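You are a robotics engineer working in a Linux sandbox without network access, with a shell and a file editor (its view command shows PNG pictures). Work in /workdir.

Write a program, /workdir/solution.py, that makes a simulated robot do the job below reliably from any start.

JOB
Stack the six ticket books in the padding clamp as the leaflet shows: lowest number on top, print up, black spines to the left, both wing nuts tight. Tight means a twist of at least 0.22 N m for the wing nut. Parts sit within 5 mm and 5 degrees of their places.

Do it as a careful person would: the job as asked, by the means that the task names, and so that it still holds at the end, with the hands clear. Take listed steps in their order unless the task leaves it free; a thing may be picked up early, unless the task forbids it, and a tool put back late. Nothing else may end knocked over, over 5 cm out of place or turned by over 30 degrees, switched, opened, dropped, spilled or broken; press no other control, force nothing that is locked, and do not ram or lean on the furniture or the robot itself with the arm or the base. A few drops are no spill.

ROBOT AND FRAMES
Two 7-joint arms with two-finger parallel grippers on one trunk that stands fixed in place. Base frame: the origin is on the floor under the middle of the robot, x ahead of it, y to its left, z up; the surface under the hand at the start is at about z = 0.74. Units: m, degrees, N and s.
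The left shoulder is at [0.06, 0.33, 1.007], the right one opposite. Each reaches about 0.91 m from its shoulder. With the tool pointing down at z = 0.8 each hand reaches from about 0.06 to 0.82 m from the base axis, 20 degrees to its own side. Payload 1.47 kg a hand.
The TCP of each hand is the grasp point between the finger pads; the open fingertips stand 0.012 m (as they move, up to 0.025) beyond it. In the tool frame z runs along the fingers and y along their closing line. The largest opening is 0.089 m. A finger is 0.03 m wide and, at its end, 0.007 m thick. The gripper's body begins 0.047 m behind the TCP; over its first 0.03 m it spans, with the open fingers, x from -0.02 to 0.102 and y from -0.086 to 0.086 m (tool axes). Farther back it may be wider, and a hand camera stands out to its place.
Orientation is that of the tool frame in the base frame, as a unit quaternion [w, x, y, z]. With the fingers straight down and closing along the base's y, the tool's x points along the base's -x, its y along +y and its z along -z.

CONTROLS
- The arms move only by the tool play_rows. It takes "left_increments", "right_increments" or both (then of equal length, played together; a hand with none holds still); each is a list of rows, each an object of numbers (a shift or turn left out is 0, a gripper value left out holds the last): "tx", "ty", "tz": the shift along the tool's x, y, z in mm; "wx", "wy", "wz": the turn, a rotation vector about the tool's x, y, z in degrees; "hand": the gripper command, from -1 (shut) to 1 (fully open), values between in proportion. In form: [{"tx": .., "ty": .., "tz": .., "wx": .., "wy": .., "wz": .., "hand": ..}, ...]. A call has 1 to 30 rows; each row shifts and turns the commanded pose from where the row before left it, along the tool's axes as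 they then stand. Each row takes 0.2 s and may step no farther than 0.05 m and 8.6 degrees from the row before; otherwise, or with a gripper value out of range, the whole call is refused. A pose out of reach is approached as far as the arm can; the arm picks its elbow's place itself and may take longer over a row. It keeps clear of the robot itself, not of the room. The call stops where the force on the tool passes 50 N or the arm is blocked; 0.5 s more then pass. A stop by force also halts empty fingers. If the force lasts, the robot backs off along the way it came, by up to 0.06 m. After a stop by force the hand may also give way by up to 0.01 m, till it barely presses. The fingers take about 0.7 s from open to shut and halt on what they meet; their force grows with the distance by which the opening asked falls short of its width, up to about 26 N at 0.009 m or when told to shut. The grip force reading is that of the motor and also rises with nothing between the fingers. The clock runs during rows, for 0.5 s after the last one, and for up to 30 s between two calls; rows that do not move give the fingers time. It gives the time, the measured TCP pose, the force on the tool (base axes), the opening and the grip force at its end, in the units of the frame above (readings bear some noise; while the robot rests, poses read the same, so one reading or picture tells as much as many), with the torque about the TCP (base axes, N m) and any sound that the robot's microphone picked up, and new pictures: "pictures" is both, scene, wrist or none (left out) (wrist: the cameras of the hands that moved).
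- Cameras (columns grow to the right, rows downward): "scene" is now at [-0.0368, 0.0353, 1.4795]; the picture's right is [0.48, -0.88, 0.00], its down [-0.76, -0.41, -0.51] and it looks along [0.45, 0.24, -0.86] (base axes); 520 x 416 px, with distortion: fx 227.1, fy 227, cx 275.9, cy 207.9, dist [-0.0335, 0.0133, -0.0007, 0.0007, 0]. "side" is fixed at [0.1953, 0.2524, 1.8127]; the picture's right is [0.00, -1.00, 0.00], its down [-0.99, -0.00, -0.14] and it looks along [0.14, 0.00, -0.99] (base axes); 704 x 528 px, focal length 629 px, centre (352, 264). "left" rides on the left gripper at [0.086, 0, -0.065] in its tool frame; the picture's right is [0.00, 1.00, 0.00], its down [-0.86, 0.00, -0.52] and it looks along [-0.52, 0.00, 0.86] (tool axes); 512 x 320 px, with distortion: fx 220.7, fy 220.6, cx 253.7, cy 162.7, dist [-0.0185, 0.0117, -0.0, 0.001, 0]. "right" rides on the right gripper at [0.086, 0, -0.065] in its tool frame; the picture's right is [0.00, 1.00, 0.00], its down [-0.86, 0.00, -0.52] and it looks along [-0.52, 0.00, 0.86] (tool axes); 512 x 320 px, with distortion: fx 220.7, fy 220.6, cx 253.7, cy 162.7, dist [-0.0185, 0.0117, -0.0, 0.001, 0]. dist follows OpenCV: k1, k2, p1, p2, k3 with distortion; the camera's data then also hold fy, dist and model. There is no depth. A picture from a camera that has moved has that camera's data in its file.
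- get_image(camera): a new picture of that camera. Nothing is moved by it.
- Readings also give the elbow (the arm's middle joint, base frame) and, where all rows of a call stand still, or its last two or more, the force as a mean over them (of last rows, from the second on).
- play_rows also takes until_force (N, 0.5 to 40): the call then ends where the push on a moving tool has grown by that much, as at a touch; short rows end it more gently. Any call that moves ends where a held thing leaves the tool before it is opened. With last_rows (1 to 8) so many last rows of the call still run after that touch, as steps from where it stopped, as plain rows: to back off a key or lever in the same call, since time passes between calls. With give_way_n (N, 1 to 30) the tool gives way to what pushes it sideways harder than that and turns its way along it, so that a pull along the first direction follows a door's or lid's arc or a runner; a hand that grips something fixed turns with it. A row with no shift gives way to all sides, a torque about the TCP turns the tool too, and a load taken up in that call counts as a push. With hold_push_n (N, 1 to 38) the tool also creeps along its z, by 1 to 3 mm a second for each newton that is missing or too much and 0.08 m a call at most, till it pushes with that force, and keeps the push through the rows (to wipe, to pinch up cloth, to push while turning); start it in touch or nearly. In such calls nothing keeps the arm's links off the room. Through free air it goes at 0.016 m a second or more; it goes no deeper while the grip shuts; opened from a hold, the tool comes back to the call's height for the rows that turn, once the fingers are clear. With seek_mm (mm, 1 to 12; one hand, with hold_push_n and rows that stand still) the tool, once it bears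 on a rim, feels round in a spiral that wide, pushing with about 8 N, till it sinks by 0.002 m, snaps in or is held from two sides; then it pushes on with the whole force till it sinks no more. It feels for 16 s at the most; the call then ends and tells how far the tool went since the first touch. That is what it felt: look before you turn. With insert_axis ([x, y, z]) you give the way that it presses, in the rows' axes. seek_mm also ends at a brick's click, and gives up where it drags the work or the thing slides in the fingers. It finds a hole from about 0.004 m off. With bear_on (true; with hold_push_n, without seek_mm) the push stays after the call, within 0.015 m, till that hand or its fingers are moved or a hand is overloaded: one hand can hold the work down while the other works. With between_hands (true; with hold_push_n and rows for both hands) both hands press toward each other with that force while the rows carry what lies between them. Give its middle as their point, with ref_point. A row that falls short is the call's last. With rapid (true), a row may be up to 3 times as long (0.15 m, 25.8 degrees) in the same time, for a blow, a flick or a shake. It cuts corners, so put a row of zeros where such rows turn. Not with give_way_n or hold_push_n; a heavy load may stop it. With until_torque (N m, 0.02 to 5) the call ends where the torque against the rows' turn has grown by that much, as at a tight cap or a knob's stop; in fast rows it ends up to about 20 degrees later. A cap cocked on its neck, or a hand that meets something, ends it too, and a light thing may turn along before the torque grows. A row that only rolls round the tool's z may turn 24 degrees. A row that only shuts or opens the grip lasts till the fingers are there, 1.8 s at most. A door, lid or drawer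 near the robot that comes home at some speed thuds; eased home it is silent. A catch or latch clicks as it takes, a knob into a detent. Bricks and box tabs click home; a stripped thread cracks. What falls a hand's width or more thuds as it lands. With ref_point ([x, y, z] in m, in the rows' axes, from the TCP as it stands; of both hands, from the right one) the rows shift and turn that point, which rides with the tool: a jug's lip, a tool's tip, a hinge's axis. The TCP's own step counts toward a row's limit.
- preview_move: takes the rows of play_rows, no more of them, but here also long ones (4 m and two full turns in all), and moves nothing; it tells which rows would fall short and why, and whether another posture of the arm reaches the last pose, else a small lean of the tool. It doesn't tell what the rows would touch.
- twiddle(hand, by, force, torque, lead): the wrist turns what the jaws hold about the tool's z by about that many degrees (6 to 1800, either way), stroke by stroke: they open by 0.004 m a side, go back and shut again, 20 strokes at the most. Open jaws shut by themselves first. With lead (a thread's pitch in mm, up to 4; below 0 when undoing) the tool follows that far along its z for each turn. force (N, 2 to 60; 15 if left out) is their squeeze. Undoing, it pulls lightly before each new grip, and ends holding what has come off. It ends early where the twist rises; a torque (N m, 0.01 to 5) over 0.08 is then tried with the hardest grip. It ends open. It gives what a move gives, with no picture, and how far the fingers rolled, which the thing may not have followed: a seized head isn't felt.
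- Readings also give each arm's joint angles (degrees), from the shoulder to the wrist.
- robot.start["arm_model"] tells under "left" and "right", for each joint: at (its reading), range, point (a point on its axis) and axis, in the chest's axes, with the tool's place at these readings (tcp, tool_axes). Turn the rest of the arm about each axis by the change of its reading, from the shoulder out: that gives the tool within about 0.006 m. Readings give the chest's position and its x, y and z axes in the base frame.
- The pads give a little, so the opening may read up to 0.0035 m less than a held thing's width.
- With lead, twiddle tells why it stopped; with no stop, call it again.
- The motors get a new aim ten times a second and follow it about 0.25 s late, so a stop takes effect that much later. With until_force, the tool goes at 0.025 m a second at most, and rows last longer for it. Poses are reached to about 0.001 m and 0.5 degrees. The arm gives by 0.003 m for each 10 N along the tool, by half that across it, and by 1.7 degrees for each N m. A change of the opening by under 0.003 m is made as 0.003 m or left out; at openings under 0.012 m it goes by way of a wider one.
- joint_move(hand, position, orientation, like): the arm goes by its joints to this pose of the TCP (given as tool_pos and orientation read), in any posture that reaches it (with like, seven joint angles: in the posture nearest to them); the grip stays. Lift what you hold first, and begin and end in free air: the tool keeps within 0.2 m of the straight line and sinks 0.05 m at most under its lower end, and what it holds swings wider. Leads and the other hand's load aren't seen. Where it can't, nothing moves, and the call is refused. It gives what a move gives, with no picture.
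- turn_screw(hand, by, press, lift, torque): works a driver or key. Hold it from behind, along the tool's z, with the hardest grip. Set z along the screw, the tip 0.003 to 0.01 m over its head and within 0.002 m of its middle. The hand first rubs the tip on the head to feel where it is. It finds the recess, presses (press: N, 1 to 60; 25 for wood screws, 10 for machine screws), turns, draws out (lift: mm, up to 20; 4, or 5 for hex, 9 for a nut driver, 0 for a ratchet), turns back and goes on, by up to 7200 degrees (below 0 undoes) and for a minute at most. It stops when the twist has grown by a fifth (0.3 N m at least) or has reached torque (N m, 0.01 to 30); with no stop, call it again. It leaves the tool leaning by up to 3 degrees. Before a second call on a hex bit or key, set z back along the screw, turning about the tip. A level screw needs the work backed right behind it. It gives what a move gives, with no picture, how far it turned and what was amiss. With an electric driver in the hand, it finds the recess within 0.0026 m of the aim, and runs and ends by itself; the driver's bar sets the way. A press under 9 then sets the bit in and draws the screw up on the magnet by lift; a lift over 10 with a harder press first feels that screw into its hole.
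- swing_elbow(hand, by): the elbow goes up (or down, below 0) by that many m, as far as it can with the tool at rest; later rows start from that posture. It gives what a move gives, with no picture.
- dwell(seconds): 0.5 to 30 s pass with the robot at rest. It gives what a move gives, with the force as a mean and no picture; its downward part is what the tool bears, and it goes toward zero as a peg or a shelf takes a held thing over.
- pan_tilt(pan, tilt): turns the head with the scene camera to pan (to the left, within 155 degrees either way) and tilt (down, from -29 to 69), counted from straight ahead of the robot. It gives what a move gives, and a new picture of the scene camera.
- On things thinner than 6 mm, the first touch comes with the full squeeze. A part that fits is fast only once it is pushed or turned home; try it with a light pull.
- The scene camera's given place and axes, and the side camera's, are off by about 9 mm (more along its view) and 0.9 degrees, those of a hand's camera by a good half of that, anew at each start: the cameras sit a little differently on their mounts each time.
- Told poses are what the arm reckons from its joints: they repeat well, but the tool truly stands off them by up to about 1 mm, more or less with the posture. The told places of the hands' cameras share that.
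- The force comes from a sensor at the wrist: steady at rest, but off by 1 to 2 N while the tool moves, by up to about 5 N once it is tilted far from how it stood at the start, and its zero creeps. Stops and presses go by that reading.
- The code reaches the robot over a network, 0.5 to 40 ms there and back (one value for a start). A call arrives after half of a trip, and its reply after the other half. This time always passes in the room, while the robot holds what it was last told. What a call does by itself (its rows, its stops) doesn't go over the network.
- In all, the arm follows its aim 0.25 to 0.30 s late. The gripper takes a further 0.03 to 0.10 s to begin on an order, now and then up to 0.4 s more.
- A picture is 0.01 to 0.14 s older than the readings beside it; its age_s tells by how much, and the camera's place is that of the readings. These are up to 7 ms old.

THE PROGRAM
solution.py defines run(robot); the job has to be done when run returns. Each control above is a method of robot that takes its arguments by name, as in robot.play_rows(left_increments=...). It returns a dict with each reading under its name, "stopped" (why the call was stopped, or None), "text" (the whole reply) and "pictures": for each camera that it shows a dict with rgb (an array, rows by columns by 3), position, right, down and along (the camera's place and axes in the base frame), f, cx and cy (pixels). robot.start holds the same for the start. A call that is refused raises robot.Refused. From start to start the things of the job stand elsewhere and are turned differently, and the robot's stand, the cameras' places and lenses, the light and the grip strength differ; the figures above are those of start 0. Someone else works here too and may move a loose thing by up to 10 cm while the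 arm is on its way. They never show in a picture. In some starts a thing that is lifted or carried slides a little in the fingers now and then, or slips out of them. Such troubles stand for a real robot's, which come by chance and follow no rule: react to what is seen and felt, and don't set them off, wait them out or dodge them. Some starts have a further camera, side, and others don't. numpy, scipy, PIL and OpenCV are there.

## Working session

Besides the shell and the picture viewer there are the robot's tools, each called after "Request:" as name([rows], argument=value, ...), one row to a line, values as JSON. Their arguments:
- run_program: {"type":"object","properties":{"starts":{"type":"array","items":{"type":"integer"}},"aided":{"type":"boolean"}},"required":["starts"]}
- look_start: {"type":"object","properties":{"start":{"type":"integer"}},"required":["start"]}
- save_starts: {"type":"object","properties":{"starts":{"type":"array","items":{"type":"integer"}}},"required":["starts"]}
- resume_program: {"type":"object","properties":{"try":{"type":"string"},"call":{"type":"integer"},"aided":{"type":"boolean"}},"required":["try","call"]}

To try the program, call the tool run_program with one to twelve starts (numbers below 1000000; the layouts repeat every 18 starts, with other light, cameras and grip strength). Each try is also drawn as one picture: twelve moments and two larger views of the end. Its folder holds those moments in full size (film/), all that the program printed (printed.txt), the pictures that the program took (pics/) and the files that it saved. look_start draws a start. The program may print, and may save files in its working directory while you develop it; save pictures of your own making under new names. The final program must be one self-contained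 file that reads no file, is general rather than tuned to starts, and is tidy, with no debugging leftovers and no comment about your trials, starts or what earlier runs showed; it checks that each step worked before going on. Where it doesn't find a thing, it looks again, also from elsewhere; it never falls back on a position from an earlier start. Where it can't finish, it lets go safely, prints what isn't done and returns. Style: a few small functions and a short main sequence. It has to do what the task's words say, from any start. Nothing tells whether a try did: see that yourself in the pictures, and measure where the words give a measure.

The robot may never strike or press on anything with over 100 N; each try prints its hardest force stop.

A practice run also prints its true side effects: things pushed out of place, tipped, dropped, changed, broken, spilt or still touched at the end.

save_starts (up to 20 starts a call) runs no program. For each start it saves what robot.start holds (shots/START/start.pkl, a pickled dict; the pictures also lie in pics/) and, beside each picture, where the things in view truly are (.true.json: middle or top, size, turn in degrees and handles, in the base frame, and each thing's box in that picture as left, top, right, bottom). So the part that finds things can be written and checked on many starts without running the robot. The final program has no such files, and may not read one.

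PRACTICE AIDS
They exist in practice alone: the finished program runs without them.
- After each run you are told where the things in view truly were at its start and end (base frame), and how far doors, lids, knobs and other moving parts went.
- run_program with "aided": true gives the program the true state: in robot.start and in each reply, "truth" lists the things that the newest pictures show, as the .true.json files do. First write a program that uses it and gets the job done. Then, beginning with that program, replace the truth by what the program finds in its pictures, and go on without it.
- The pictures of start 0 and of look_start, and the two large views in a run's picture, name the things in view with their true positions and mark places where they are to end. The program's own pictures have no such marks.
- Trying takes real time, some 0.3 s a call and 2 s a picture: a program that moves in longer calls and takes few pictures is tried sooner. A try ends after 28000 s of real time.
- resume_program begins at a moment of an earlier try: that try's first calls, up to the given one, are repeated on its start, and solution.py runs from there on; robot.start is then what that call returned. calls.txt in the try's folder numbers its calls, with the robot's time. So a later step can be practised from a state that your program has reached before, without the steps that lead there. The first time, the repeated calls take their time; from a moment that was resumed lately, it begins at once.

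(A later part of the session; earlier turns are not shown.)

```bash
cd /workdir && cat src/f_bench.py
```

```text
# ---------------------------------------------------------------- the work

CORE = (0.062, 0.15, 0.134)  # the guides and the stack between them
RODS = (0.04, 0.256, ROD_TOP + 0.012)  # the rods and what sits on them
OVERVIEWS = ((-0.06, 0, 0, 28, 0.48), (-0.05, 0.22, 0, 28, 0.42), (-0.05, -0.22, 0, 28, 0.42),
             (0.06, 0, 90, 28, 0.42), (0.06, 0, -90, 28, 0.42), (-0.16, 0, 0, 20, 0.5))
TIGHT, EMPTY = 0.36, 0.001  # the twist to reach, in N m, and the opening of fingers shut on nothing


class Bench:
    """The two arms and what is known of the things before them."""

    def __init__(self, robot):
        self.robot, self.arms, self.active = robot, [Arm(robot, side) for side in ("left", "right")], None
        self.clamp, self.mat, self.holder, self.items = None, None, None, []

    def use(self, arm):
        """Takes the other arm out of this one's way, unless it holds something out to it."""
        if arm is not self.active and self.other(arm).held is None:
            self.other(arm).park()
        self.active = arm
        return arm

    def other(self, arm):
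        return self.arms[arm is self.arms[0]]

    def look_from(self, arm, T):
        self.use(arm).travel(T, OPEN)
        return arm.look()

    def overviews(self, centre, first=0):
        """Views of the mat around centre, one after another."""
        for x, y, *how in np.roll(OVERVIEWS, -first, axis=0):
            target = apply(centre, [x, y, 0.012])
            yield self.look_from(self.arms[int(target[1] < 0)], vantage(target, *how))

    def obstacles(self, but=np.zeros(3)):
        """Boxes around the things on the mat, but for those around that point."""
        boxes = [(self.clamp, size) for size in (BASE.size, CORE, RODS)]
        boxes += [(self.holder, HOLDER.size)] if self.holder is not None else []
        boxes += [(item.T, item.kind.size) for item in self.items]
        return [box for box in boxes if outside(but, *box) > 0]

    def effort(self, arm, tool):
        """The arm's effort, and much more where its forearm comes near the rods."""
        return arm.effort(tool) + np.exp(min((0.07 - outside(arm.forearm(tool), self.clamp, RODS).min()) / 0.005, 12))

    def hindrance(self, tool, opening, boxes):
        """The hand's crowding, and some more where it comes into the slope of the leaflet behind the mat."""
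        slope = self.mat @ pose([0.175, 0, 0], turn(Y, 36)) @ pose(0.2 * X)
        return crowding(tool, opening, boxes) + min(0.8, crowding(tool, opening, [(slope, (0.4, 0.6, 0.4))]))

    def views_around(self, arms, target, aways, leans):
        """Views of target from these distances, from sides as different as there is room for."""
        def cost(arm, tool):
            alike = sum(np.exp(-norm(rotvec(view.tool[:3, :3].T @ tool[:3, :3])) / 60) for view in views)
            return self.effort(arm, tool) + self.hindrance(tool, OPEN, self.obstacles(target)) + 3 * alike + (arm is not self.active)

        views = []
        for away in aways:
            options = [(arm, vantage(target, yaw, lean, away)) for arm in arms for yaw in range(0, 360, 30) for lean in leans]
            views.append(self.look_from(*min(options, key=lambda option: cost(*option))))
        return views

    def survey(self):
        """Finds the clamp and the mat, and measures on the clamp how each hand's camera is mounted."""
        head = self.robot.start["pictures"]["scene"]
        gaze = np.add(head["position"], np.multiply(head["along"], (TABLE - head["position"][2]) / head["along"][2]))
        for view in self.overviews(pose(gaze + 0.05 * X)):
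            clamps, mats = find_slabs(view, BASE, MAT_TOP), find_slabs(view, MAT, TABLE, least=0.08)
            if clamps and mats:
                break
        else:
            raise Trouble("the clamp is not to be seen")
        self.clamp, self.mat = clamps[0], mats[0]
        for arm in self.arms:
            views = self.views_around([arm], apply(self.clamp, 0.05 * UP), (0.3, 0.3, 0.42, 0.3), (0, 25, 50))
            starts = [shifted(self.clamp, shift) for shift in 0.008 * np.array([0 * X, X, -X, Y, -Y])]
            arm.mount, self.clamp, score = max((calibrate(views, start) for start in starts), key=lambda found: found[2])
            if score < 0.5:
                raise Trouble(f"the {arm.side} camera's views of the clamp don't agree")

    def sight_clamp(self, view):
        """Measures the clamp's pose anew."""
        view = view.without([block(self.clamp @ pose(PLATE * UP), np.subtract(CORE, PLATE * UP))])
        clamp, score = fit([view], CLAMP_EDGES, self.clamp, FLAT, (5, 3, 2, 2))
        if score < 0.4:
            clamp, score = best_fit([view], CLAMP_EDGES, [clamp] + outlines(view, BASE, MAT_TOP), FLAT)
        if score > 0.4:
            self.clamp = clamp
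        return score > 0.4

    def near_mat(self, margin):
        """The region of the grid up to that far beyond the mat's edges."""
        return outside(GRID, self.mat @ pose(-UP), np.add(MAT.size, 2 * UP)) < margin

    def spot_guides(self, view):
        """The guides that stand in their holder, else one that has fallen."""
        holders = find_slabs(view, HOLDER, MAT_TOP, self.near_mat(-0.003), 0.1) + [self.holder] * (self.holder is not None)
        if not holders:
            return []
        views = self.views_around(self.arms, apply(holders[0], 0.07 * UP), (0.3, 0.28), (14, 28))
        holder, score = best_fit(views, HOLDER.edges, holders, FLAT)
        guides = [Item(GUIDE, T, views) for T, match in (find_standing(views, holder @ hole) for hole in HOLES) if match > 0.45]
        if guides or score > 0.5:
            self.holder = holder
        return guides if guides or self.holder is None else self.spot_fallen(view.without([block(self.clamp, CORE)]))

    def spot_fallen(self, view):
        """The best match for a guide among the streaks of steel on the mat."""
        best, items = 0.5, []
        for rough in rectangles(view.at(view.steel(), GRID + 0.77 * UP) * self.near_mat(0.05), (0.021, 0.12), 3):
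            views = self.views_around(self.arms, apply(rough, 0.77 * UP), (0.28, 0.24, 0.22), (0, 20))
            T, score = find_lying(views, shifted(rough, 0.77 * UP))
            if score > best and middle(GUIDE, T)[2] > MAT_TOP:
                best, items = score, [Item(GUIDE, T, views)]
            if best > 0.6:
                break
        return items

    def spot_slabs(self, view, kind, level, number):
        """The flat parts of a kind on the mat, else on the stack. Books are read from near, the likeliest by colour first."""
        on_stack = outside(GRID + (MAT_TOP + 0.05) * UP, self.clamp, np.add(CORE, 0.06)) < 0
        stacked = [Item(kind, T, [view]) for T in find_slabs(view, kind, level, on_stack)]
        items = [item for item in self.items if item.kind is kind]
        if kind is not BOOK:
            return items or stacked
        for item in sorted(items + stacked, key=lambda item: -view.at(view.painted([NUMBERS[number]]), face(kind, item.T)).mean()):
            views = [view] + self.views_around(self.arms, apply(item.T, [0, 0.02, 0.016]), [0.2], [15])
            T = fit(views, kind.edges, item.T, LOOSE)[0]
            if read_number(views[1], T) == number:
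                return [Item(kind, settled(T, kind), views)]
        return []

    def spot_small(self, view, kind):
        """The first of what seem to be collars or nuts that proves to be one from near."""
        view = view.without(block(*box, 0.004) for box in self.obstacles())
        weight = 0.5 * self.near_mat(0.02) + 0.5 * self.near_mat(0.12)
        spots = {other.name: [GRID[cell] + MAT_TOP * UP for cell in peaks_of(signs(view, other) * weight, 0.12)]
                 for other in (COLLAR, NUT)}
        self.items += [Item(NUT, pose(spot), []) for spot in spots[NUT.name][:2]]
        for spot in spots[kind.name][:5]:
            views = self.views_around(self.arms, spot + 0.004 * UP, (0.26, 0.19, 0.16), [0])
            T, score = find_attitude(views, kind, spot + 0.002 * UP)
            if score > 0.47:
                return [Item(kind, settled(T, kind), views)]
        return []

    def find(self, kind, level, number, first):
        """The loose parts of a kind, and the overview in which they showed."""
        for view in self.overviews(self.mat, first):
            self.sight_clamp(view)
            self.mat = fit([view], MAT.edges, self.mat, FLAT)[0]
            around = view.without([block(self.clamp, CORE)])
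            self.items = [Item(other, T, [view]) for other in (BOARD, BOOK, BAR) if kind not in (COLLAR, NUT)
                          for T in find_slabs(around, other, MAT_TOP, self.near_mat(0.15))]
            items = (self.spot_guides(view) if kind is GUIDE else self.spot_small(view, kind) if kind in (COLLAR, NUT)
                     else self.spot_slabs(view, kind, level, number))
            if items:
                return items, view
        raise Trouble("it is not to be seen")

    def options(self, item, places):
        """Every plan for bringing the item to one of the places."""
        kind, boxes = item.kind, self.obstacles(middle(item.kind, item.T))
        for pinch, tool, overlap in grasps(kind, item.T, self.mat):
            held = inv(tool) @ item.T
            cost = self.hindrance(tool, pinch.opening, boxes) + 10 * np.exp(min(-overlap / 0.0007, 12))
            cost += 2 * abs(tool[2, 1]) * lies(item)
            for arm in (arm for arm in self.arms if arm.held is None):
                taking = cost + self.effort(arm, tool) + 0.05 * (arm is not self.active)
                if kind is not GUIDE or lies(item):
                    yield Plan(taking + 1.3 + landing(kind, pinch, held)[0], arm, item, pinch, held, None)
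                for goal in (place @ pose(R=turn(UP, yaw)) for place in places for yaw in kind.turns if pinch.final):
                    yield Plan(taking + self.effort(arm, self.clamp @ goal @ inv(held)), arm, item, pinch, held, goal)

    def choose(self, items, places, whim):
        """The best plan that the arm can follow; whim lets chance have a say."""
        plans = [plan for item in items for plan in self.options(item, places) if plan.cost < 300]
        for plan in sorted(plans, key=lambda plan: plan.cost + whim * RANDOM.random())[:40]:
            ends = [plan.item.T] + ([] if plan.goal is None else [self.clamp @ plan.goal])
            if all(self.use(plan.arm).can_reach(T @ inv(plan.held)) for T in ends):
                return plan
        raise Trouble("the hand can't get at it")

    def take(self, plan):
        """Looks once more from just above, and takes the part."""
        arm, (kind, T, views), pinch = plan.arm, plan.item, plan.pinch
        self.use(arm).travel(T @ inv(plan.held) @ pose(-0.06 * UP), pinch.opening)
        view = arm.look()
        seen, score = fit_level(view, kind, settled(fit([*views, view], kind.edges, T, LOOSE)[0], kind))
        if score < 0.4 or norm(middle(kind, seen) - middle(kind, T)) > 0.012:
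            raise Trouble("it is not where it was")
        tool = clear_of_mat(seen @ inv(plan.held), pinch, self.mat)
        arm.move(tool @ pose(-0.03 * UP))
        if arm.feel(tool, 4) > 0.005:
            raise Trouble("something is in the fingers' way")
        held = inv(arm.pose) @ seen
        arm.grip(0)
        if arm.opening < EMPTY or abs(arm.opening + 0.0015 - pinch.width) > 0.004:
            raise Trouble("the fingers missed it")
        arm.held, arm.source = held, seen

    def let_go(self):
        """Puts back what a hand still holds, opens it and raises it."""
        arm = self.active
        if arm.held is not None and arm.opening > EMPTY:
            tool = arm.source @ inv(arm.held)
            arm.move(arm.aloft(arm.aim), arm.aloft(tool), shifted(tool, 0.03 * UP))
            if arm.feel(tool) > 0.008:
                arm.seek(4)
        arm.release(min(max(arm.opening + 0.01, 0.04), OPEN))
        arm.move(arm.aloft(shifted(arm.aim, 0.05 * UP)))
        if self.other(arm).held is not None:
            self.use(self.other(arm))
            self.let_go()

    def set_aside(self, plan, view):
        """Sets the held part down, as level as can be, on a bare spot of the mat."""
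        def cost(T):
            tool, footprint = T @ inv(held), block(T, kind.size, 0.025, 0.012)
            bare = view.at(view.painted(["mat"]), (footprint * [1, 1, 0] + MAT_TOP * UP)[None]).mean()
            return (self.effort(arm, tool) + self.hindrance(tool, pinch.opening, boxes) + 20 * (1 - bare)
                    + 5 * abs(distance(T, self.clamp) - 0.2))

        arm, kind, pinch, held = plan.arm, plan.item.kind, plan.pinch, plan.arm.held
        boxes, lean = self.obstacles(middle(kind, plan.item.T)), landing(kind, pinch, held)[1]
        turned = [pose(R=down(yaw, lean) @ held[:3, :3]) for yaw in ((90, -90, 0) if kind in (COLLAR, NUT) else (90, -90))]
        spots = apply(self.mat, box_points([-0.11, -0.33, MAT.size[2]], [0.11, 0.33, MAT.size[2]], 0.03)[::2])
        lowest = (np.r_[apply(held, kind.edges[:, 0]), finger(pinch.width)] - held[:3, 3]) @ down(0, lean)[2]
        tool = min((shifted(T, spot - lowest.min() * UP) for T in turned for spot in spots), key=cost) @ inv(held)
        arm.travel(shifted(tool, 0.02 * UP))
        arm.feel(shifted(tool, -0.001 * UP), 2.5)
        arm.release(pinch.opening)
        arm.move(arm.aim @ pose(-0.04 * UP))

    def stand_up(self, giver):
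        """Holds a fallen guide upright for the other hand, which takes it by its top and puts it back in the holder."""
        stands = [pose([0.45, -0.05 * giver.outward, 1.01], down(-giver.outward * yaw, 90) @ turn(UP, 180 * (giver.held[0, 2] < 0)))
                  for yaw in range(15, 106, 15)]
        giver.travel(min(stands, key=giver.effort))
        views, expected = [giver.look()], giver.pose @ giver.held
        views += self.views_around([self.other(giver)], middle(GUIDE, expected), [0.3], (14, 28))
        T, _ = find_standing(views, [expected @ pose(R=turn(UP, roll)) for roll in range(-45, 46, 15)])
        plan = self.choose([Item(GUIDE, T, views)], inv(self.clamp) @ self.holder @ np.concatenate(HOLES), 0)
        self.take(plan)
        plan.arm.source = self.clamp @ plan.goal
        giver.release(giver.opening + 0.012)
        giver.move(giver.aim @ pose(-0.08 * UP))
        giver.park()
        self.put(plan)

    def insert(self, plan, goal):
        """Looks how the part sits in the hand and lowers it to goal; where it catches at the top, feels round."""
        arm, kind = plan.arm, plan.item.kind
        depth = PEG if kind is GUIDE else MAT_TOP + (CORE[2] if kind in (BOARD, BOOK) else ROD_TOP) - goal[2, 3]
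        for _ in range(6):
            arm.travel(arm.aloft(goal @ inv(arm.held)))
            held, score = find_in_hand(arm.look(), kind, arm.held)
            arm.held = held if score > 0.3 else arm.held
            slid = depth > 0.04 and norm((arm.held - plan.held)[:2, 3]) > 0.0025
            if slid or arm.opening < plan.pinch.width / 2 or angle(arm.held[:3, 2], plan.held[:3, 2]) > (25 if kind is GUIDE else 8):
                raise Trouble("it has slid in the fingers")
            tool = shifted(goal, -0.002 * UP) @ inv(arm.held)
            arm.move(shifted(tool, (depth + 0.008) * UP))
            if arm.feel(tool, 2, 0.001) > (0.005 if kind is GUIDE else max(0.005, depth - 0.002)):
                arm.seek(4)
            left = arm.pose[2, 3] - tool[2, 3]
            if left < 0.005:
                if kind is GUIDE:
                    arm.move(shifted(tool, left * UP))
                return
        raise Trouble("it doesn't go in")

    def push_home(self, arm, level):
        """Pushes the top layer back against the guides with the outside of a finger."""
        x, y, _ = apply(inv(self.clamp), arm.aim[:3, 3])
        height = level + 0.003 + fingertip(0.06)
        before, behind = (shifted(arm.aim, self.clamp[:3, :3] @ [end - x, 0, height - arm.aim[2, 3]]) for end in (-0.085, -0.072))
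        arm.move(shifted(arm.aim, 0.025 * UP), shifted(before, 0.022 * UP), before, step=0.02)
        arm.feel(behind, 6)
        arm.move(before)

    def put(self, plan):
        """Puts the held part in its place. Low in the clamp, the camera only clears the guides with a layer set forward."""
        arm, goal, layer = plan.arm, self.clamp @ plan.goal, plan.item.kind in (BOARD, BOOK)
        low = layer and goal[2, 3] < 0.81
        try:
            self.insert(plan, shifted(goal, -(0.01 if low else 0.001 * layer) * self.clamp[:3, 0]))
        except Trouble:
            if layer or arm.opening > EMPTY:  # a part that has left the fingers may yet be in its place
                raise
        arm.release(plan.pinch.opening)
        if low:
            self.push_home(arm, goal[2, 3])

    def check(self, plan):
        """Looks whether the part sits in its place."""
        arm, kind, goal = plan.arm, plan.item.kind, self.clamp @ plan.goal
        for yaw in (yaw_and_lean(arm.aim)[0], 0):
            view = self.look_from(arm, arm.aloft(vantage(middle(kind, goal), yaw, 0, 0.2)))
            T, score = fit([view], kind.edges, goal, FLAT)
            if score > 0.45 and distance(T, goal) < 0.004 and (kind is NUT or angle(T[:3, 0], goal[:3, 0]) < 4):
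                return
        raise Trouble("it doesn't sit in its place")

    def install(self, kind, places, number=None):
        """Brings a part of this kind to each of the places, given in the clamp's frame."""
        failures = 0
        for _ in range(16 * len(places)):
            try:
                items, view = self.find(kind, MAT_TOP + places[0][2, 3], number, failures // 2)
                plan = self.choose(items, places, 0.3 * failures)
                if plan.goal is None:
                    self.take(plan)
                    self.stand_up(plan.arm) if kind is GUIDE else self.set_aside(plan, view)
                    continue
                yaw = yaw_and_lean(self.clamp @ plan.goal @ inv(plan.held))[0]
                if not self.sight_clamp(self.look_from(plan.arm, vantage(apply(self.clamp, 0.07 * UP), yaw, 0, 0.29))):
                    raise Trouble("the clamp is not where it was")
                self.take(plan)
                self.put(plan)
                self.check(plan)
                places, failures = [place for place in places if distance(place, plan.goal) > 0.01], 0
                if not places:
                    return
            except Trouble as trouble:
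                print(f"Trouble with the {kind.name}: {trouble}.")
                failures += 1
                self.let_go()
                if failures > 7:
                    break
        raise Trouble(f"the {kind.name} could not be put in its place")

    def wind(self, arm, nut, strokes):
        """Turns a nut down by that many half turns at most, with the fingers astride its wings. True once it is tight."""
        centre = nut[:3, 3] + (0.0135 + fingertip(0.012)) * UP
        end = arm.bearing(pose(centre, down(0))) - 100
        start = end + 170 + wrap(heading(nut[:3, 0]) - end - 170, 180)
        arm.travel(pose(centre + 0.015 * UP, down(start)), 0.05)
        for stroke in range(strokes):
            if stroke:
                start = end + 180
                arm.roll(arm.yaw - start)
            place = centre - stroke * PITCH / 2 * UP
            arm.move(pose(place, down(start)))
            zero = arm.get("torque")[2]
            arm.grip(0.012)
            stopped = not arm.roll(start - end + 16, until_torque=0.12)
            for _ in range(20 * stopped):
                if arm.get("torque")[2] - zero < TIGHT:
                    arm.move(pose(place, down(arm.yaw - 1.5)))
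            twist = arm.get("torque")[2] - zero
            arm.grip(0.05)
            if stopped:
                break
        return twist >= TIGHT

    def tighten(self, seats):
        """Runs the nuts down by turns, to keep the bar level, till both hold the twist."""
        arm = min(self.arms, key=lambda arm: max(arm.effort(self.clamp @ seat @ pose(R=down(0))) for seat in seats))
        tight = []
        for seat in list(seats) * 15:
            view = self.look_from(arm, vantage(apply(self.clamp @ seat, 0.01 * UP), 0, 0, 0.18))
            starts = [self.clamp @ seat @ pose(rise * UP, turn(UP, yaw)) for rise in (0.001, 0.005) for yaw in range(0, 180, 20)]
            nut, score = best_fit([view], NUT.edges, starts, (0.0005, 0.0005, 0.003, 0.01, 0.01, 0.2), (4, 3, 2, 2))
            if score < 0.35:
                raise Trouble("a wing nut is not on its rod")
            rise = nut[2, 3] - (self.clamp @ seat)[2, 3]
            tight.append(self.wind(arm, nut, int(np.clip(rise / (PITCH / 2), 1, 6))) and rise < 0.003)
            if tight[-2:] == [True, True]:
                return
        raise Trouble("the wing nuts don't get tight")


def steps():
    """The leaflet's steps: each kind of part with its places in the clamp's frame."""
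    yield GUIDE, [pose([*SOCKET * [1, side], PLATE - PEG], turn(UP, yaw)) for side, yaw in ((1, 0), (-1, -90))]
    level = PLATE
    for kind, number in [(BOARD, None), *((BOOK, number) for number in sorted(NUMBERS, reverse=True)), (BOARD, None), (BAR, None)]:
        yield kind, [pose(level * UP)], number
        level += kind.size[2]
    yield COLLAR, [pose([0, y, level]) for y in (ROD_Y, -ROD_Y)]
    yield NUT, [pose([0, y, ROD_TOP - 0.005]) for y in (ROD_Y, -ROD_Y)]


def run(robot):
    bench, left = Bench(robot), list(steps())
    try:
        bench.survey()
        while left:
            bench.install(*left[0])
            left.pop(0)
        bench.tighten([pose([0, y, SEAT]) for y in (ROD_Y, -ROD_Y)])
        print("The books are stacked in the clamp and both wing nuts are tight.")
    except (Trouble, robot.Refused) as trouble:
        print(f"Stopped: {trouble}. Not done: {', '.join([step[0].name for step in left] + ['tightening the nuts'])}.")
        bench.let_go()
    bench.active.park()
```

```bash
cd /workdir && cat src/zz_hooks.py build.py tmp/lg.sh tmp/g.sh tmp/dev.py tmp/show.py tmp/t39.py; cat runs/032_start46/printed.txt
```

```text
# ================================================================ DEV HOOKS
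import pickle, base64, os, time, traceback
np.set_printoptions(precision=1, suppress=True, linewidth=200)
_S = dict(calls=0, t=0.0, views=0, tag='')
def _log(*a):
    with open('log.txt', 'a') as f: print(f"{_S['calls']:4d} {_S['t']:6.1f}", *a, file=f)
def _p(T):
    return f"({T[0,3]*1e3:.1f} {T[1,3]*1e3:.1f} {T[2,3]*1e3:.1f} y{heading(T[:3,0]):.1f} t{angle(T[:3,2],UP):.1f})"
def _truth(things):
    news = []
    for t in things:
        row = np.r_[np.multiply(t['centre'], 1e3), t['yaw'], t['tilt']].round().astype(int); known = _S.setdefault('truth', {}).setdefault(t['name'], [])
        if not any((row == k).all() for k in known): news.append(t['name'].split()[0] + '(' + ' '.join(map(str, row)) + ')'); known.append(row)
    if news: _log('   TRUTH', ' '.join(news))
class _Proxy:
    def __init__(self, robot): self._r, self.start, self.Refused = robot, robot.start, robot.Refused
    def __getattr__(self, name):
        f = getattr(self._r, name)
        def g(**k):
            before = _S.get('last'); r = f(**k); _S['last'] = {q: w for q, w in r.items() if q.endswith(('elbow', 'tool_pos'))}
            if name == 'swing_elbow': h = k['hand']; _log('     swing', h, before[h + '_elbow'], '->', r[h + '_elbow'], 'tool moved', np.subtract(r[h + '_tool_pos'], before[h + '_tool_pos']) * 1e3, r['stopped'], 'J', np.round(r[h + '_joint angles']).astype(int), 'dt %.1f' % (r['time'] - _S['t']))
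            if name == 'get_image' and r.get('truth'): _truth(r['truth'])
            _S['calls'] += 1; _S['t'] = r.get('time', _S['t'])
            side = 'left' if 'left_increments' in k else 'right'
            if name == 'play_rows' and (r['stopped'] or r.get('sound')):
                _log('     STOP', side, str(r['stopped'])[:110], r.get('sound') or '', r[side + '_tool_pos'], 'F', r[side + '_wrist_force'], 'w', r[side + '_width'], *(('elbow', r[side + '_elbow']) if 'blocked' in str(r['stopped']) else ()))
            if name == 'play_rows' and 'seek_mm' in k: _log('     seek', r[side + '_tool_pos'], [l[:200] for l in r['text'].split('\n') if not l.startswith(('left_', 'right_', 'chest', 'time', 'head'))])
            return r
        return g
def _wrap(owner, name, after=None, before=None):
    f = owner[name] if isinstance(owner, dict) else getattr(owner, name)
    def g(*a, **k):
        if before: before(*a, **k)
        r = f(*a, **k)
        if after: after(r, *a, **k)
        return r
    owner.__setitem__(name, g) if isinstance(owner, dict) else setattr(owner, name, g)
_look = Arm.look
def _look2(arm):
    pic = arm.robot.get_image(camera=arm.side)["pictures"][arm.side]; _S['views'] += 1
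    import sys
    tag = '/'.join(sys._getframe(k).f_code.co_name for k in range(2, 5) if sys._getframe(k).f_code.co_name not in ('g', 'look_from'))
    d = dict(pic=dict(pic, rgb=cv2.imencode('.png', pic['rgb'])[1]), tcp=arm.get('tool_pos'), width=arm.opening, mount=arm.mount, side=arm.side, n=_S['views'], tag=tag, call=_S['calls'])
    with open('views.pks', 'ab') as f: pickle.dump(d, f)
    v = View(pic, arm); v.n = _S['views']
    _log(f"   view {v.n} {tag} {arm.side} yaw {yaw_and_lean(arm.pose)[0]:.0f} lean {norm(yaw_and_lean(arm.pose)[1]):.0f}", arm.pose[:3, 3] * 1e3, 'J', np.round(arm.get('joint angles')).astype(int))
    return v
Arm.look = _look2
def _fitlog(r, views, edges, *a, **k):
    import sys
    who = sys._getframe(2).f_code.co_name
    if who in ('take', 'check', 'sight_clamp', 'tighten', 'spot_guides', 'fit_level'): _log(f"      fit {who} {_p(r[0])} {r[1]:.2f}")
G = globals()
_wrap(G, 'fit', _fitlog); _wrap(G, 'best_fit', _fitlog)
_wrap(G, 'calibrate', lambda r, *a: _log('      calib', (r[0] - CAMERA)[:3, 3] * 1e3, _p(r[1]), f'{r[2]:.2f}'))
_wrap(G, 'find_in_hand', lambda r, v, kind, e: _log('      in hand', (r[0] - e)[:3, 3] * 1e3, rotvec(r[0][:3, :3] @ e[:3, :3].T), f'{r[1]:.2f}'))
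_wrap(G, 'find_attitude', lambda r, v, kind, *a: _log('      attitude', kind.name, _p(r[0]), f'{r[1]:.2f}'))
_wrap(G, 'find_lying', lambda r, *a: _log('      lying', _p(r[0]), f'roll {heading(r[0][2,:3]):.0f} {r[1]:.2f}'))
_wrap(G, 'find_standing', lambda r, *a: _log('      standing', _p(r[0]), f'{r[1]:.2f}'))
_wrap(G, 'read_number', lambda r, v, T: _log('      read', r, _p(T)))
_wrap(Arm, 'feel', lambda r, arm, *a: _log(f'      feel left {r*1e3:.1f}', arm.pose[:3, 3] * 1e3, 'F', arm.get('wrist_force')))
_wrap(Arm, 'grip', lambda r, arm, o: o == 0 and _log('      grip', arm.opening, 'F', arm.get('wrist_force')))
_wrap(Arm, 'can_reach', lambda r, arm, T: r or _log('      cannot reach', arm.side, _p(T)))
_wrap(Bench, 'choose', lambda p, *a: _log(f"  plan {p.item.kind.name} {p.arm.side} cost {p.cost:.2f} at {_p(p.item.T)} tool {_p(p.item.T @ inv(p.held))} w{p.pinch.width} ->", 'ASIDE' if p.goal is None else _p(p.goal)))
_wrap(Bench, 'find', lambda r, b, *a: _log('  items', ' '.join(i.kind.name.split()[0] + _p(i.T) for i in b.items)))
_wrap(Bench, 'wind', lambda r, b, arm, nut, n: _log('  wind', n, r, 'yaw', round(arm.yaw)))
_wrap(Arm, 'roll', lambda r, arm, d, **k: (abs(d) < 3 or k) and _log(f'      roll {d:.0f}', r, arm.get('torque'), arm.get('wrist_force'), arm.opening))
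_wrap(Arm, 'move', lambda r, arm, *a, **k: __import__('sys')._getframe(2).f_code.co_name == 'wind' and arm.opening < .03 and _log('      roll 2', r, arm.get('torque'), arm.get('wrist_force'), arm.opening))
def _state(b, *a):
    name = a[0].name + ' ' + (len(a) > 2 and a[2] or '') if hasattr(a[0], 'name') else 'tighten'
    _log('STEP', name)
    st = dict(bench={k: v for k, v in b.__dict__.items() if k not in ('robot', 'arms', 'active', 'items')}, active=b.arms.index(b.active), S=dict(_S), name=name,
              arms=[{k: (v if k != 'reading' else {q: w for q, w in v.items() if q not in ('pictures', 'truth')}) for k, v in a.__dict__.items() if k != 'robot'} for a in b.arms])
    with open('states.pks', 'ab') as f: pickle.dump(st, f)
_wrap(Bench, 'install', before=_state); _wrap(Bench, 'tighten', before=_state)
_print = print
def print(*a, **k):
    if 'file' not in k: _log('PRINT', *a); a = (f"[{_S['calls']}]",) + tuple(str(x)[:150] for x in a)
    _print(*a, **k)
_run, _steps = run, steps
def run(robot):
    global steps
    if globals().get('_RESUME'):
        st, index = pickle.loads(base64.b64decode(_RESUME))
        def init(b, robot):
            b.robot, b.items, b.arms = robot, [], []
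            b.__dict__.update(st['bench'])
            for d in st['arms']:
                a = Arm.__new__(Arm); a.held = None; a.__dict__.update(d); a.robot = robot; b.arms.append(a)
            b.active = b.arms[st['active']]
        Bench.__init__, Bench.survey = init, lambda b: None
        _S.update(st['S']); steps = lambda: list(_steps())[index:]
    t0 = time.time()
    exec(globals().get('_EXTRA', ''), globals())
    try: _run(_Proxy(robot))
    except Exception: _log(traceback.format_exc()); _print(traceback.format_exc()[-700:])
    _print(f"sim {_S['t']:.0f}s calls {_S['calls']} views {_S['views']} real {time.time()-t0:.0f}s cpu {time.process_time():.0f}s")
"""python build.py final | dev [resume RUN INDEX] [extra FILE]"""
import sys,glob,pickle,base64
src=''.join(open(f).read() for f in sorted(glob.glob('/workdir/src/[a-z]_*.py')))
a=sys.argv[1:]
def loadall(f):
    out=[]; f=open(f,'rb')
    while True:
        try: out.append(pickle.load(f))
        except EOFError: return out
if a[0]=='dev':
    src+=open('/workdir/src/zz_hooks.py').read()
    if 'resume' in a:
        k=a.index('resume'); run,index=a[k+1],int(a[k+2]); S=loadall(f'/workdir/runs/{run}/states.pks'); st=S[int(a[k+3]) if len(a)>k+3 and a[k+3].isdigit() else index]
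        src+=f"_RESUME={base64.b64encode(pickle.dumps((st,index)))!r}\n"; print('resume',st['name'],'at call',st['S']['calls'],'t',st['S']['t'])
    if 'extra' in a: src+=f"_EXTRA={open(a[a.index('extra')+1]).read()!r}\n"
open('/workdir/solution.py','w').write(src); compile(src,'s','exec'); print(len(src.split('\n')),'lines')
#!/bin/bash
# lg.sh RUN from to : compact log
awk -v a=$2 -v b=$3 '$1>=a && $1<=b' /workdir/runs/$1/log.txt | grep -v "guide_in\|fit sight_clamp\|as much as was asked\|overviews/\|calib" | sed 's/ J \[.*//; s/; the commanded pose[^[]*//; s/   */ /g' | cut -c1-${4:-200}
echo "== $1"; tmp/lg.sh $1 $2 $3 190 | grep "plan\|grip\|feel\|PRINT\|seek\|in hand\|lying.*0.[5-9]\|TRUTH.*corner\|fit_level\|cannot" | sed 's/TRUTH.*\(corner([^)]*)\).*/TRUTH \1/; s/corner guide //; s/Trouble with the//; s/ at (.*) tool/ tool/; s/\["left.*//; s/\["right.*//; s/^ \([0-9]*\) [0-9.]* /\1 /' | cut -c1-110 | uniq -f1 -s 12 -w 12
import sys,pickle,glob,types,time
sys.path.insert(0,'/workdir/tmp')
exec(''.join(open(f).read() for f in sorted(glob.glob('/workdir/src/[a-z]_*.py'))))
from tab3 import alltruth
from mont import mont
np.set_printoptions(precision=2,suppress=True,linewidth=200)
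def mkview(d,mount=CAMERA):
    return View(d['pic'],types.SimpleNamespace(get=lambda n:d['tcp'],mount=mount,opening=d['width']))
def loadv(pat):
    D=pickle.load(open(sorted(glob.glob('/workdir/runs/'+pat+'/views.pkl'))[-1],'rb')); return [mkview(d,d.get('mount',CAMERA)) for d in D],D
def draw(v,items,scale=1,box=None):
    im=v.image[:,:,::-1].clip(0,255).astype(np.uint8).copy(); o=np.zeros(2)
    if box is not None:
        c=v.project(np.array(box[0])); im=cv2.getRectSubPix(im,(box[1],box[1]),tuple(c.tolist())); o=c-(box[1]-1)/2
    im=cv2.resize(im,None,fx=scale,fy=scale,interpolation=cv2.INTER_CUBIC)
    for edges,T in items:
        P,q,n,w=v.find_edges(edges,inv(v.camera)@T,2)
        if len(P):
          for p in (v.project(apply(T,P))-o+0.5)*scale-0.5: cv2.circle(im,tuple(np.round(p*16).astype(int).tolist()),10,(255,0,255),-1,cv2.LINE_AA,4)
    return im
def fitshape(views,make,T,spread,shape0,sspread,reaches=(5,3,2,2,2,2)):
    """fits pose and shape parameters; make(p) must keep the sample count"""
    x=np.zeros(6+len(shape0)); sp=np.r_[spread,sspread]; shape0=np.array(shape0,float); E0=make(shape0)
    dE=[(make(shape0+1e-6*e)-E0)/1e-6 for e in np.eye(len(shape0))]
    def model(x): return E0+sum(d*p for d,p in zip(dE,x[6:]))
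    for reach in reaches:
        E=model(x); F=[]
        for v in views:
            P,q,n,w=v.find_edges(E,inv(v.camera)@nudged(T,x[:6]),reach); idx=[int(np.argmin(((E[:,0]-p)**2).sum(1))) for p in P]; F.append((idx,q,n,w))
        def res(x): E=model(x); Tn=nudged(T,x[:6]); return np.concatenate([((v.project(apply(Tn,E[i,0]))-q)*n).sum(1) for v,(i,q,n,w) in zip(views,F)])
        W=np.concatenate([f[3] for f in F]); r=res(x); J=np.stack([res(x+1e-3*c)-r for c in np.diag(sp)],1)*1e3; st=0*x
        for _ in range(4):
            A=J.T*W/(1+((r+J@st)/(reach/4))**2); st=-np.linalg.solve(A@J+np.eye(len(x)),A@r+x/sp)
        x=x+st*sp
    return nudged(T,x[:6]),shape0+x[6:],(W*np.exp(-res(x)**2)).mean()
def loadall(f):
    out=[]; f=open(f,'rb')
    while True:
        try: out.append(pickle.load(f))
        except EOFError: return out
class Run:
    def __init__(s,name):
        s.dir=sorted(glob.glob(f'/workdir/runs/{name}'))[-1]; s.D={d['n']:d for d in loadall(s.dir+'/views.pks')}
        try: s.S=loadall(s.dir+'/states.pks')
        except OSError: s.S=[]
    def rgb(s,n): return cv2.imdecode(s.D[n]['pic']['rgb'],1)
    def __getitem__(s,n):
        d=s.D[n]; return mkview(dict(d,pic=dict(d['pic'],rgb=s.rgb(n))),d['mount'])
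def P(x,y,z,yaw=0): return pose(np.array([x,y,z])/1e3,turn(UP,yaw))
def _p(T): return f"({T[0,3]*1e3:.1f} {T[1,3]*1e3:.1f} {T[2,3]*1e3:.1f} y{heading(T[:3,0]):.1f} t{angle(T[:3,2],UP):.1f})"
from dev import *
r=Run(sys.argv[1]); ns=list(map(int,sys.argv[2:])); ims=[]
for n in ns:
    im=r.rgb(n)[:,:,::-1].copy(); cv2.putText(im,f"{n} {r.D[n]['tag'][:30]}",(4,14),0,.45,(0,255,255),1); ims.append(im)
mont(ims,'tmp/a.png',2 if len(ns)<=4 else 3,1.5 if len(ns)<=4 else 1)
from t37 import *
from dev import _p
import pickle
for name,r,t,over,near,b in allcases():
    if name=='3': continue
    reg=outside(GRID,b['mat']@pose(-UP),np.add(MAT.size,2*UP))<0.05
    for n in over:
        v=r[n].without([block(b['clamp'],CORE)]); c=rectangles(v.at(v.steel(),GRID+0.77*UP)*reg,(0.021,0.12),4)
        c=[T for T in c if min(norm((T[:3,3]-x)[:2]) for x in t)<.03]
        if c: break
    views=[r[n] for n in near]
    T,score=find_lying(views,shifted(min(c,key=lambda T:norm((T[:3,3]-t[0])[:2])),.77*UP))
    B=Bench.__new__(Bench); B.__dict__.update(b); B.arms=[]
    for d in r.S[0]['arms']:
        a=Arm.__new__(Arm); a.__dict__.update(d); B.arms.append(a)
    B.active=B.arms[0]; v=r[over[0]].without([block(B.clamp,CORE)])
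    if B.holder is None: B.holder=find_slabs(v,HOLDER,MAT_TOP,B.near_mat(-.003),.1)[0]
    B.items=[Item(o,T_,[v]) for o in (BOARD,BOOK,BAR) for T_ in find_slabs(v,o,MAT_TOP,B.near_mat(.15))]
    h=B.holder; B.holder=best_fit(views,HOLDER.edges,[h],FLAT)[0]
    plans=sorted(B.options(Item(GUIDE,T,views),None),key=lambda p:p.cost)
    print(name,f'{score:.2f} roll {heading(T[2,:3]):.0f} dir {heading(T[:3,2]):.0f}',_p(T),'holder',_p(h),(B.holder-h)[:2,3]*1e3)
    for p in [plans[0]]+[q for q in plans if (q.goal is None)!=(plans[0].goal is None)][:1]:
        print(f'     {p.cost:.2f} {p.arm.side} w{p.pinch.width} z{p.pinch.centre[2]}', 'ASIDE' if p.goal is None else f'yaw {yaw_and_lean(B.clamp@p.goal@inv(p.held))[0]:.0f}')
[378] Trouble with the collar: the hand can't get at it.
[394] Trouble with the collar: the hand can't get at it.
[475] Trouble with the collar: it is not where it was.
[556] Trouble with the collar: it is not where it was.
[608] Trouble with the collar: it is not where it was.
[660] Trouble with the collar: it is not where it was.
[778] Trouble with the wing nut: the fingers missed it.
[793] Trouble with the wing nut: the hand can't get at it.
[807] Trouble with the wing nut: the hand can't get at it.
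[821] Trouble with the wing nut: the hand can't get at it.
[899] Trouble with the wing nut: the hand can't get at it.
[914] Trouble with the wing nut: the hand can't get at it.
[928] Trouble with the wing nut: the hand can't get at it.
[942] Trouble with the wing nut: the hand can't get at it.
[971] Trouble with the wing nut: the hand can't get at it.
[999] Trouble with the wing nut: the hand can't get at it.
[1023] Trouble with the wing nut: the hand can't get at it.
[1046] Trouble with the wing nut: the hand can't get at it.
[1048] Stopped: the wing nut could not be put in its place. Not done: wing nut, tightening the nuts.
sim 1971s calls 1051 views 251 real 1603s cpu 200s
```

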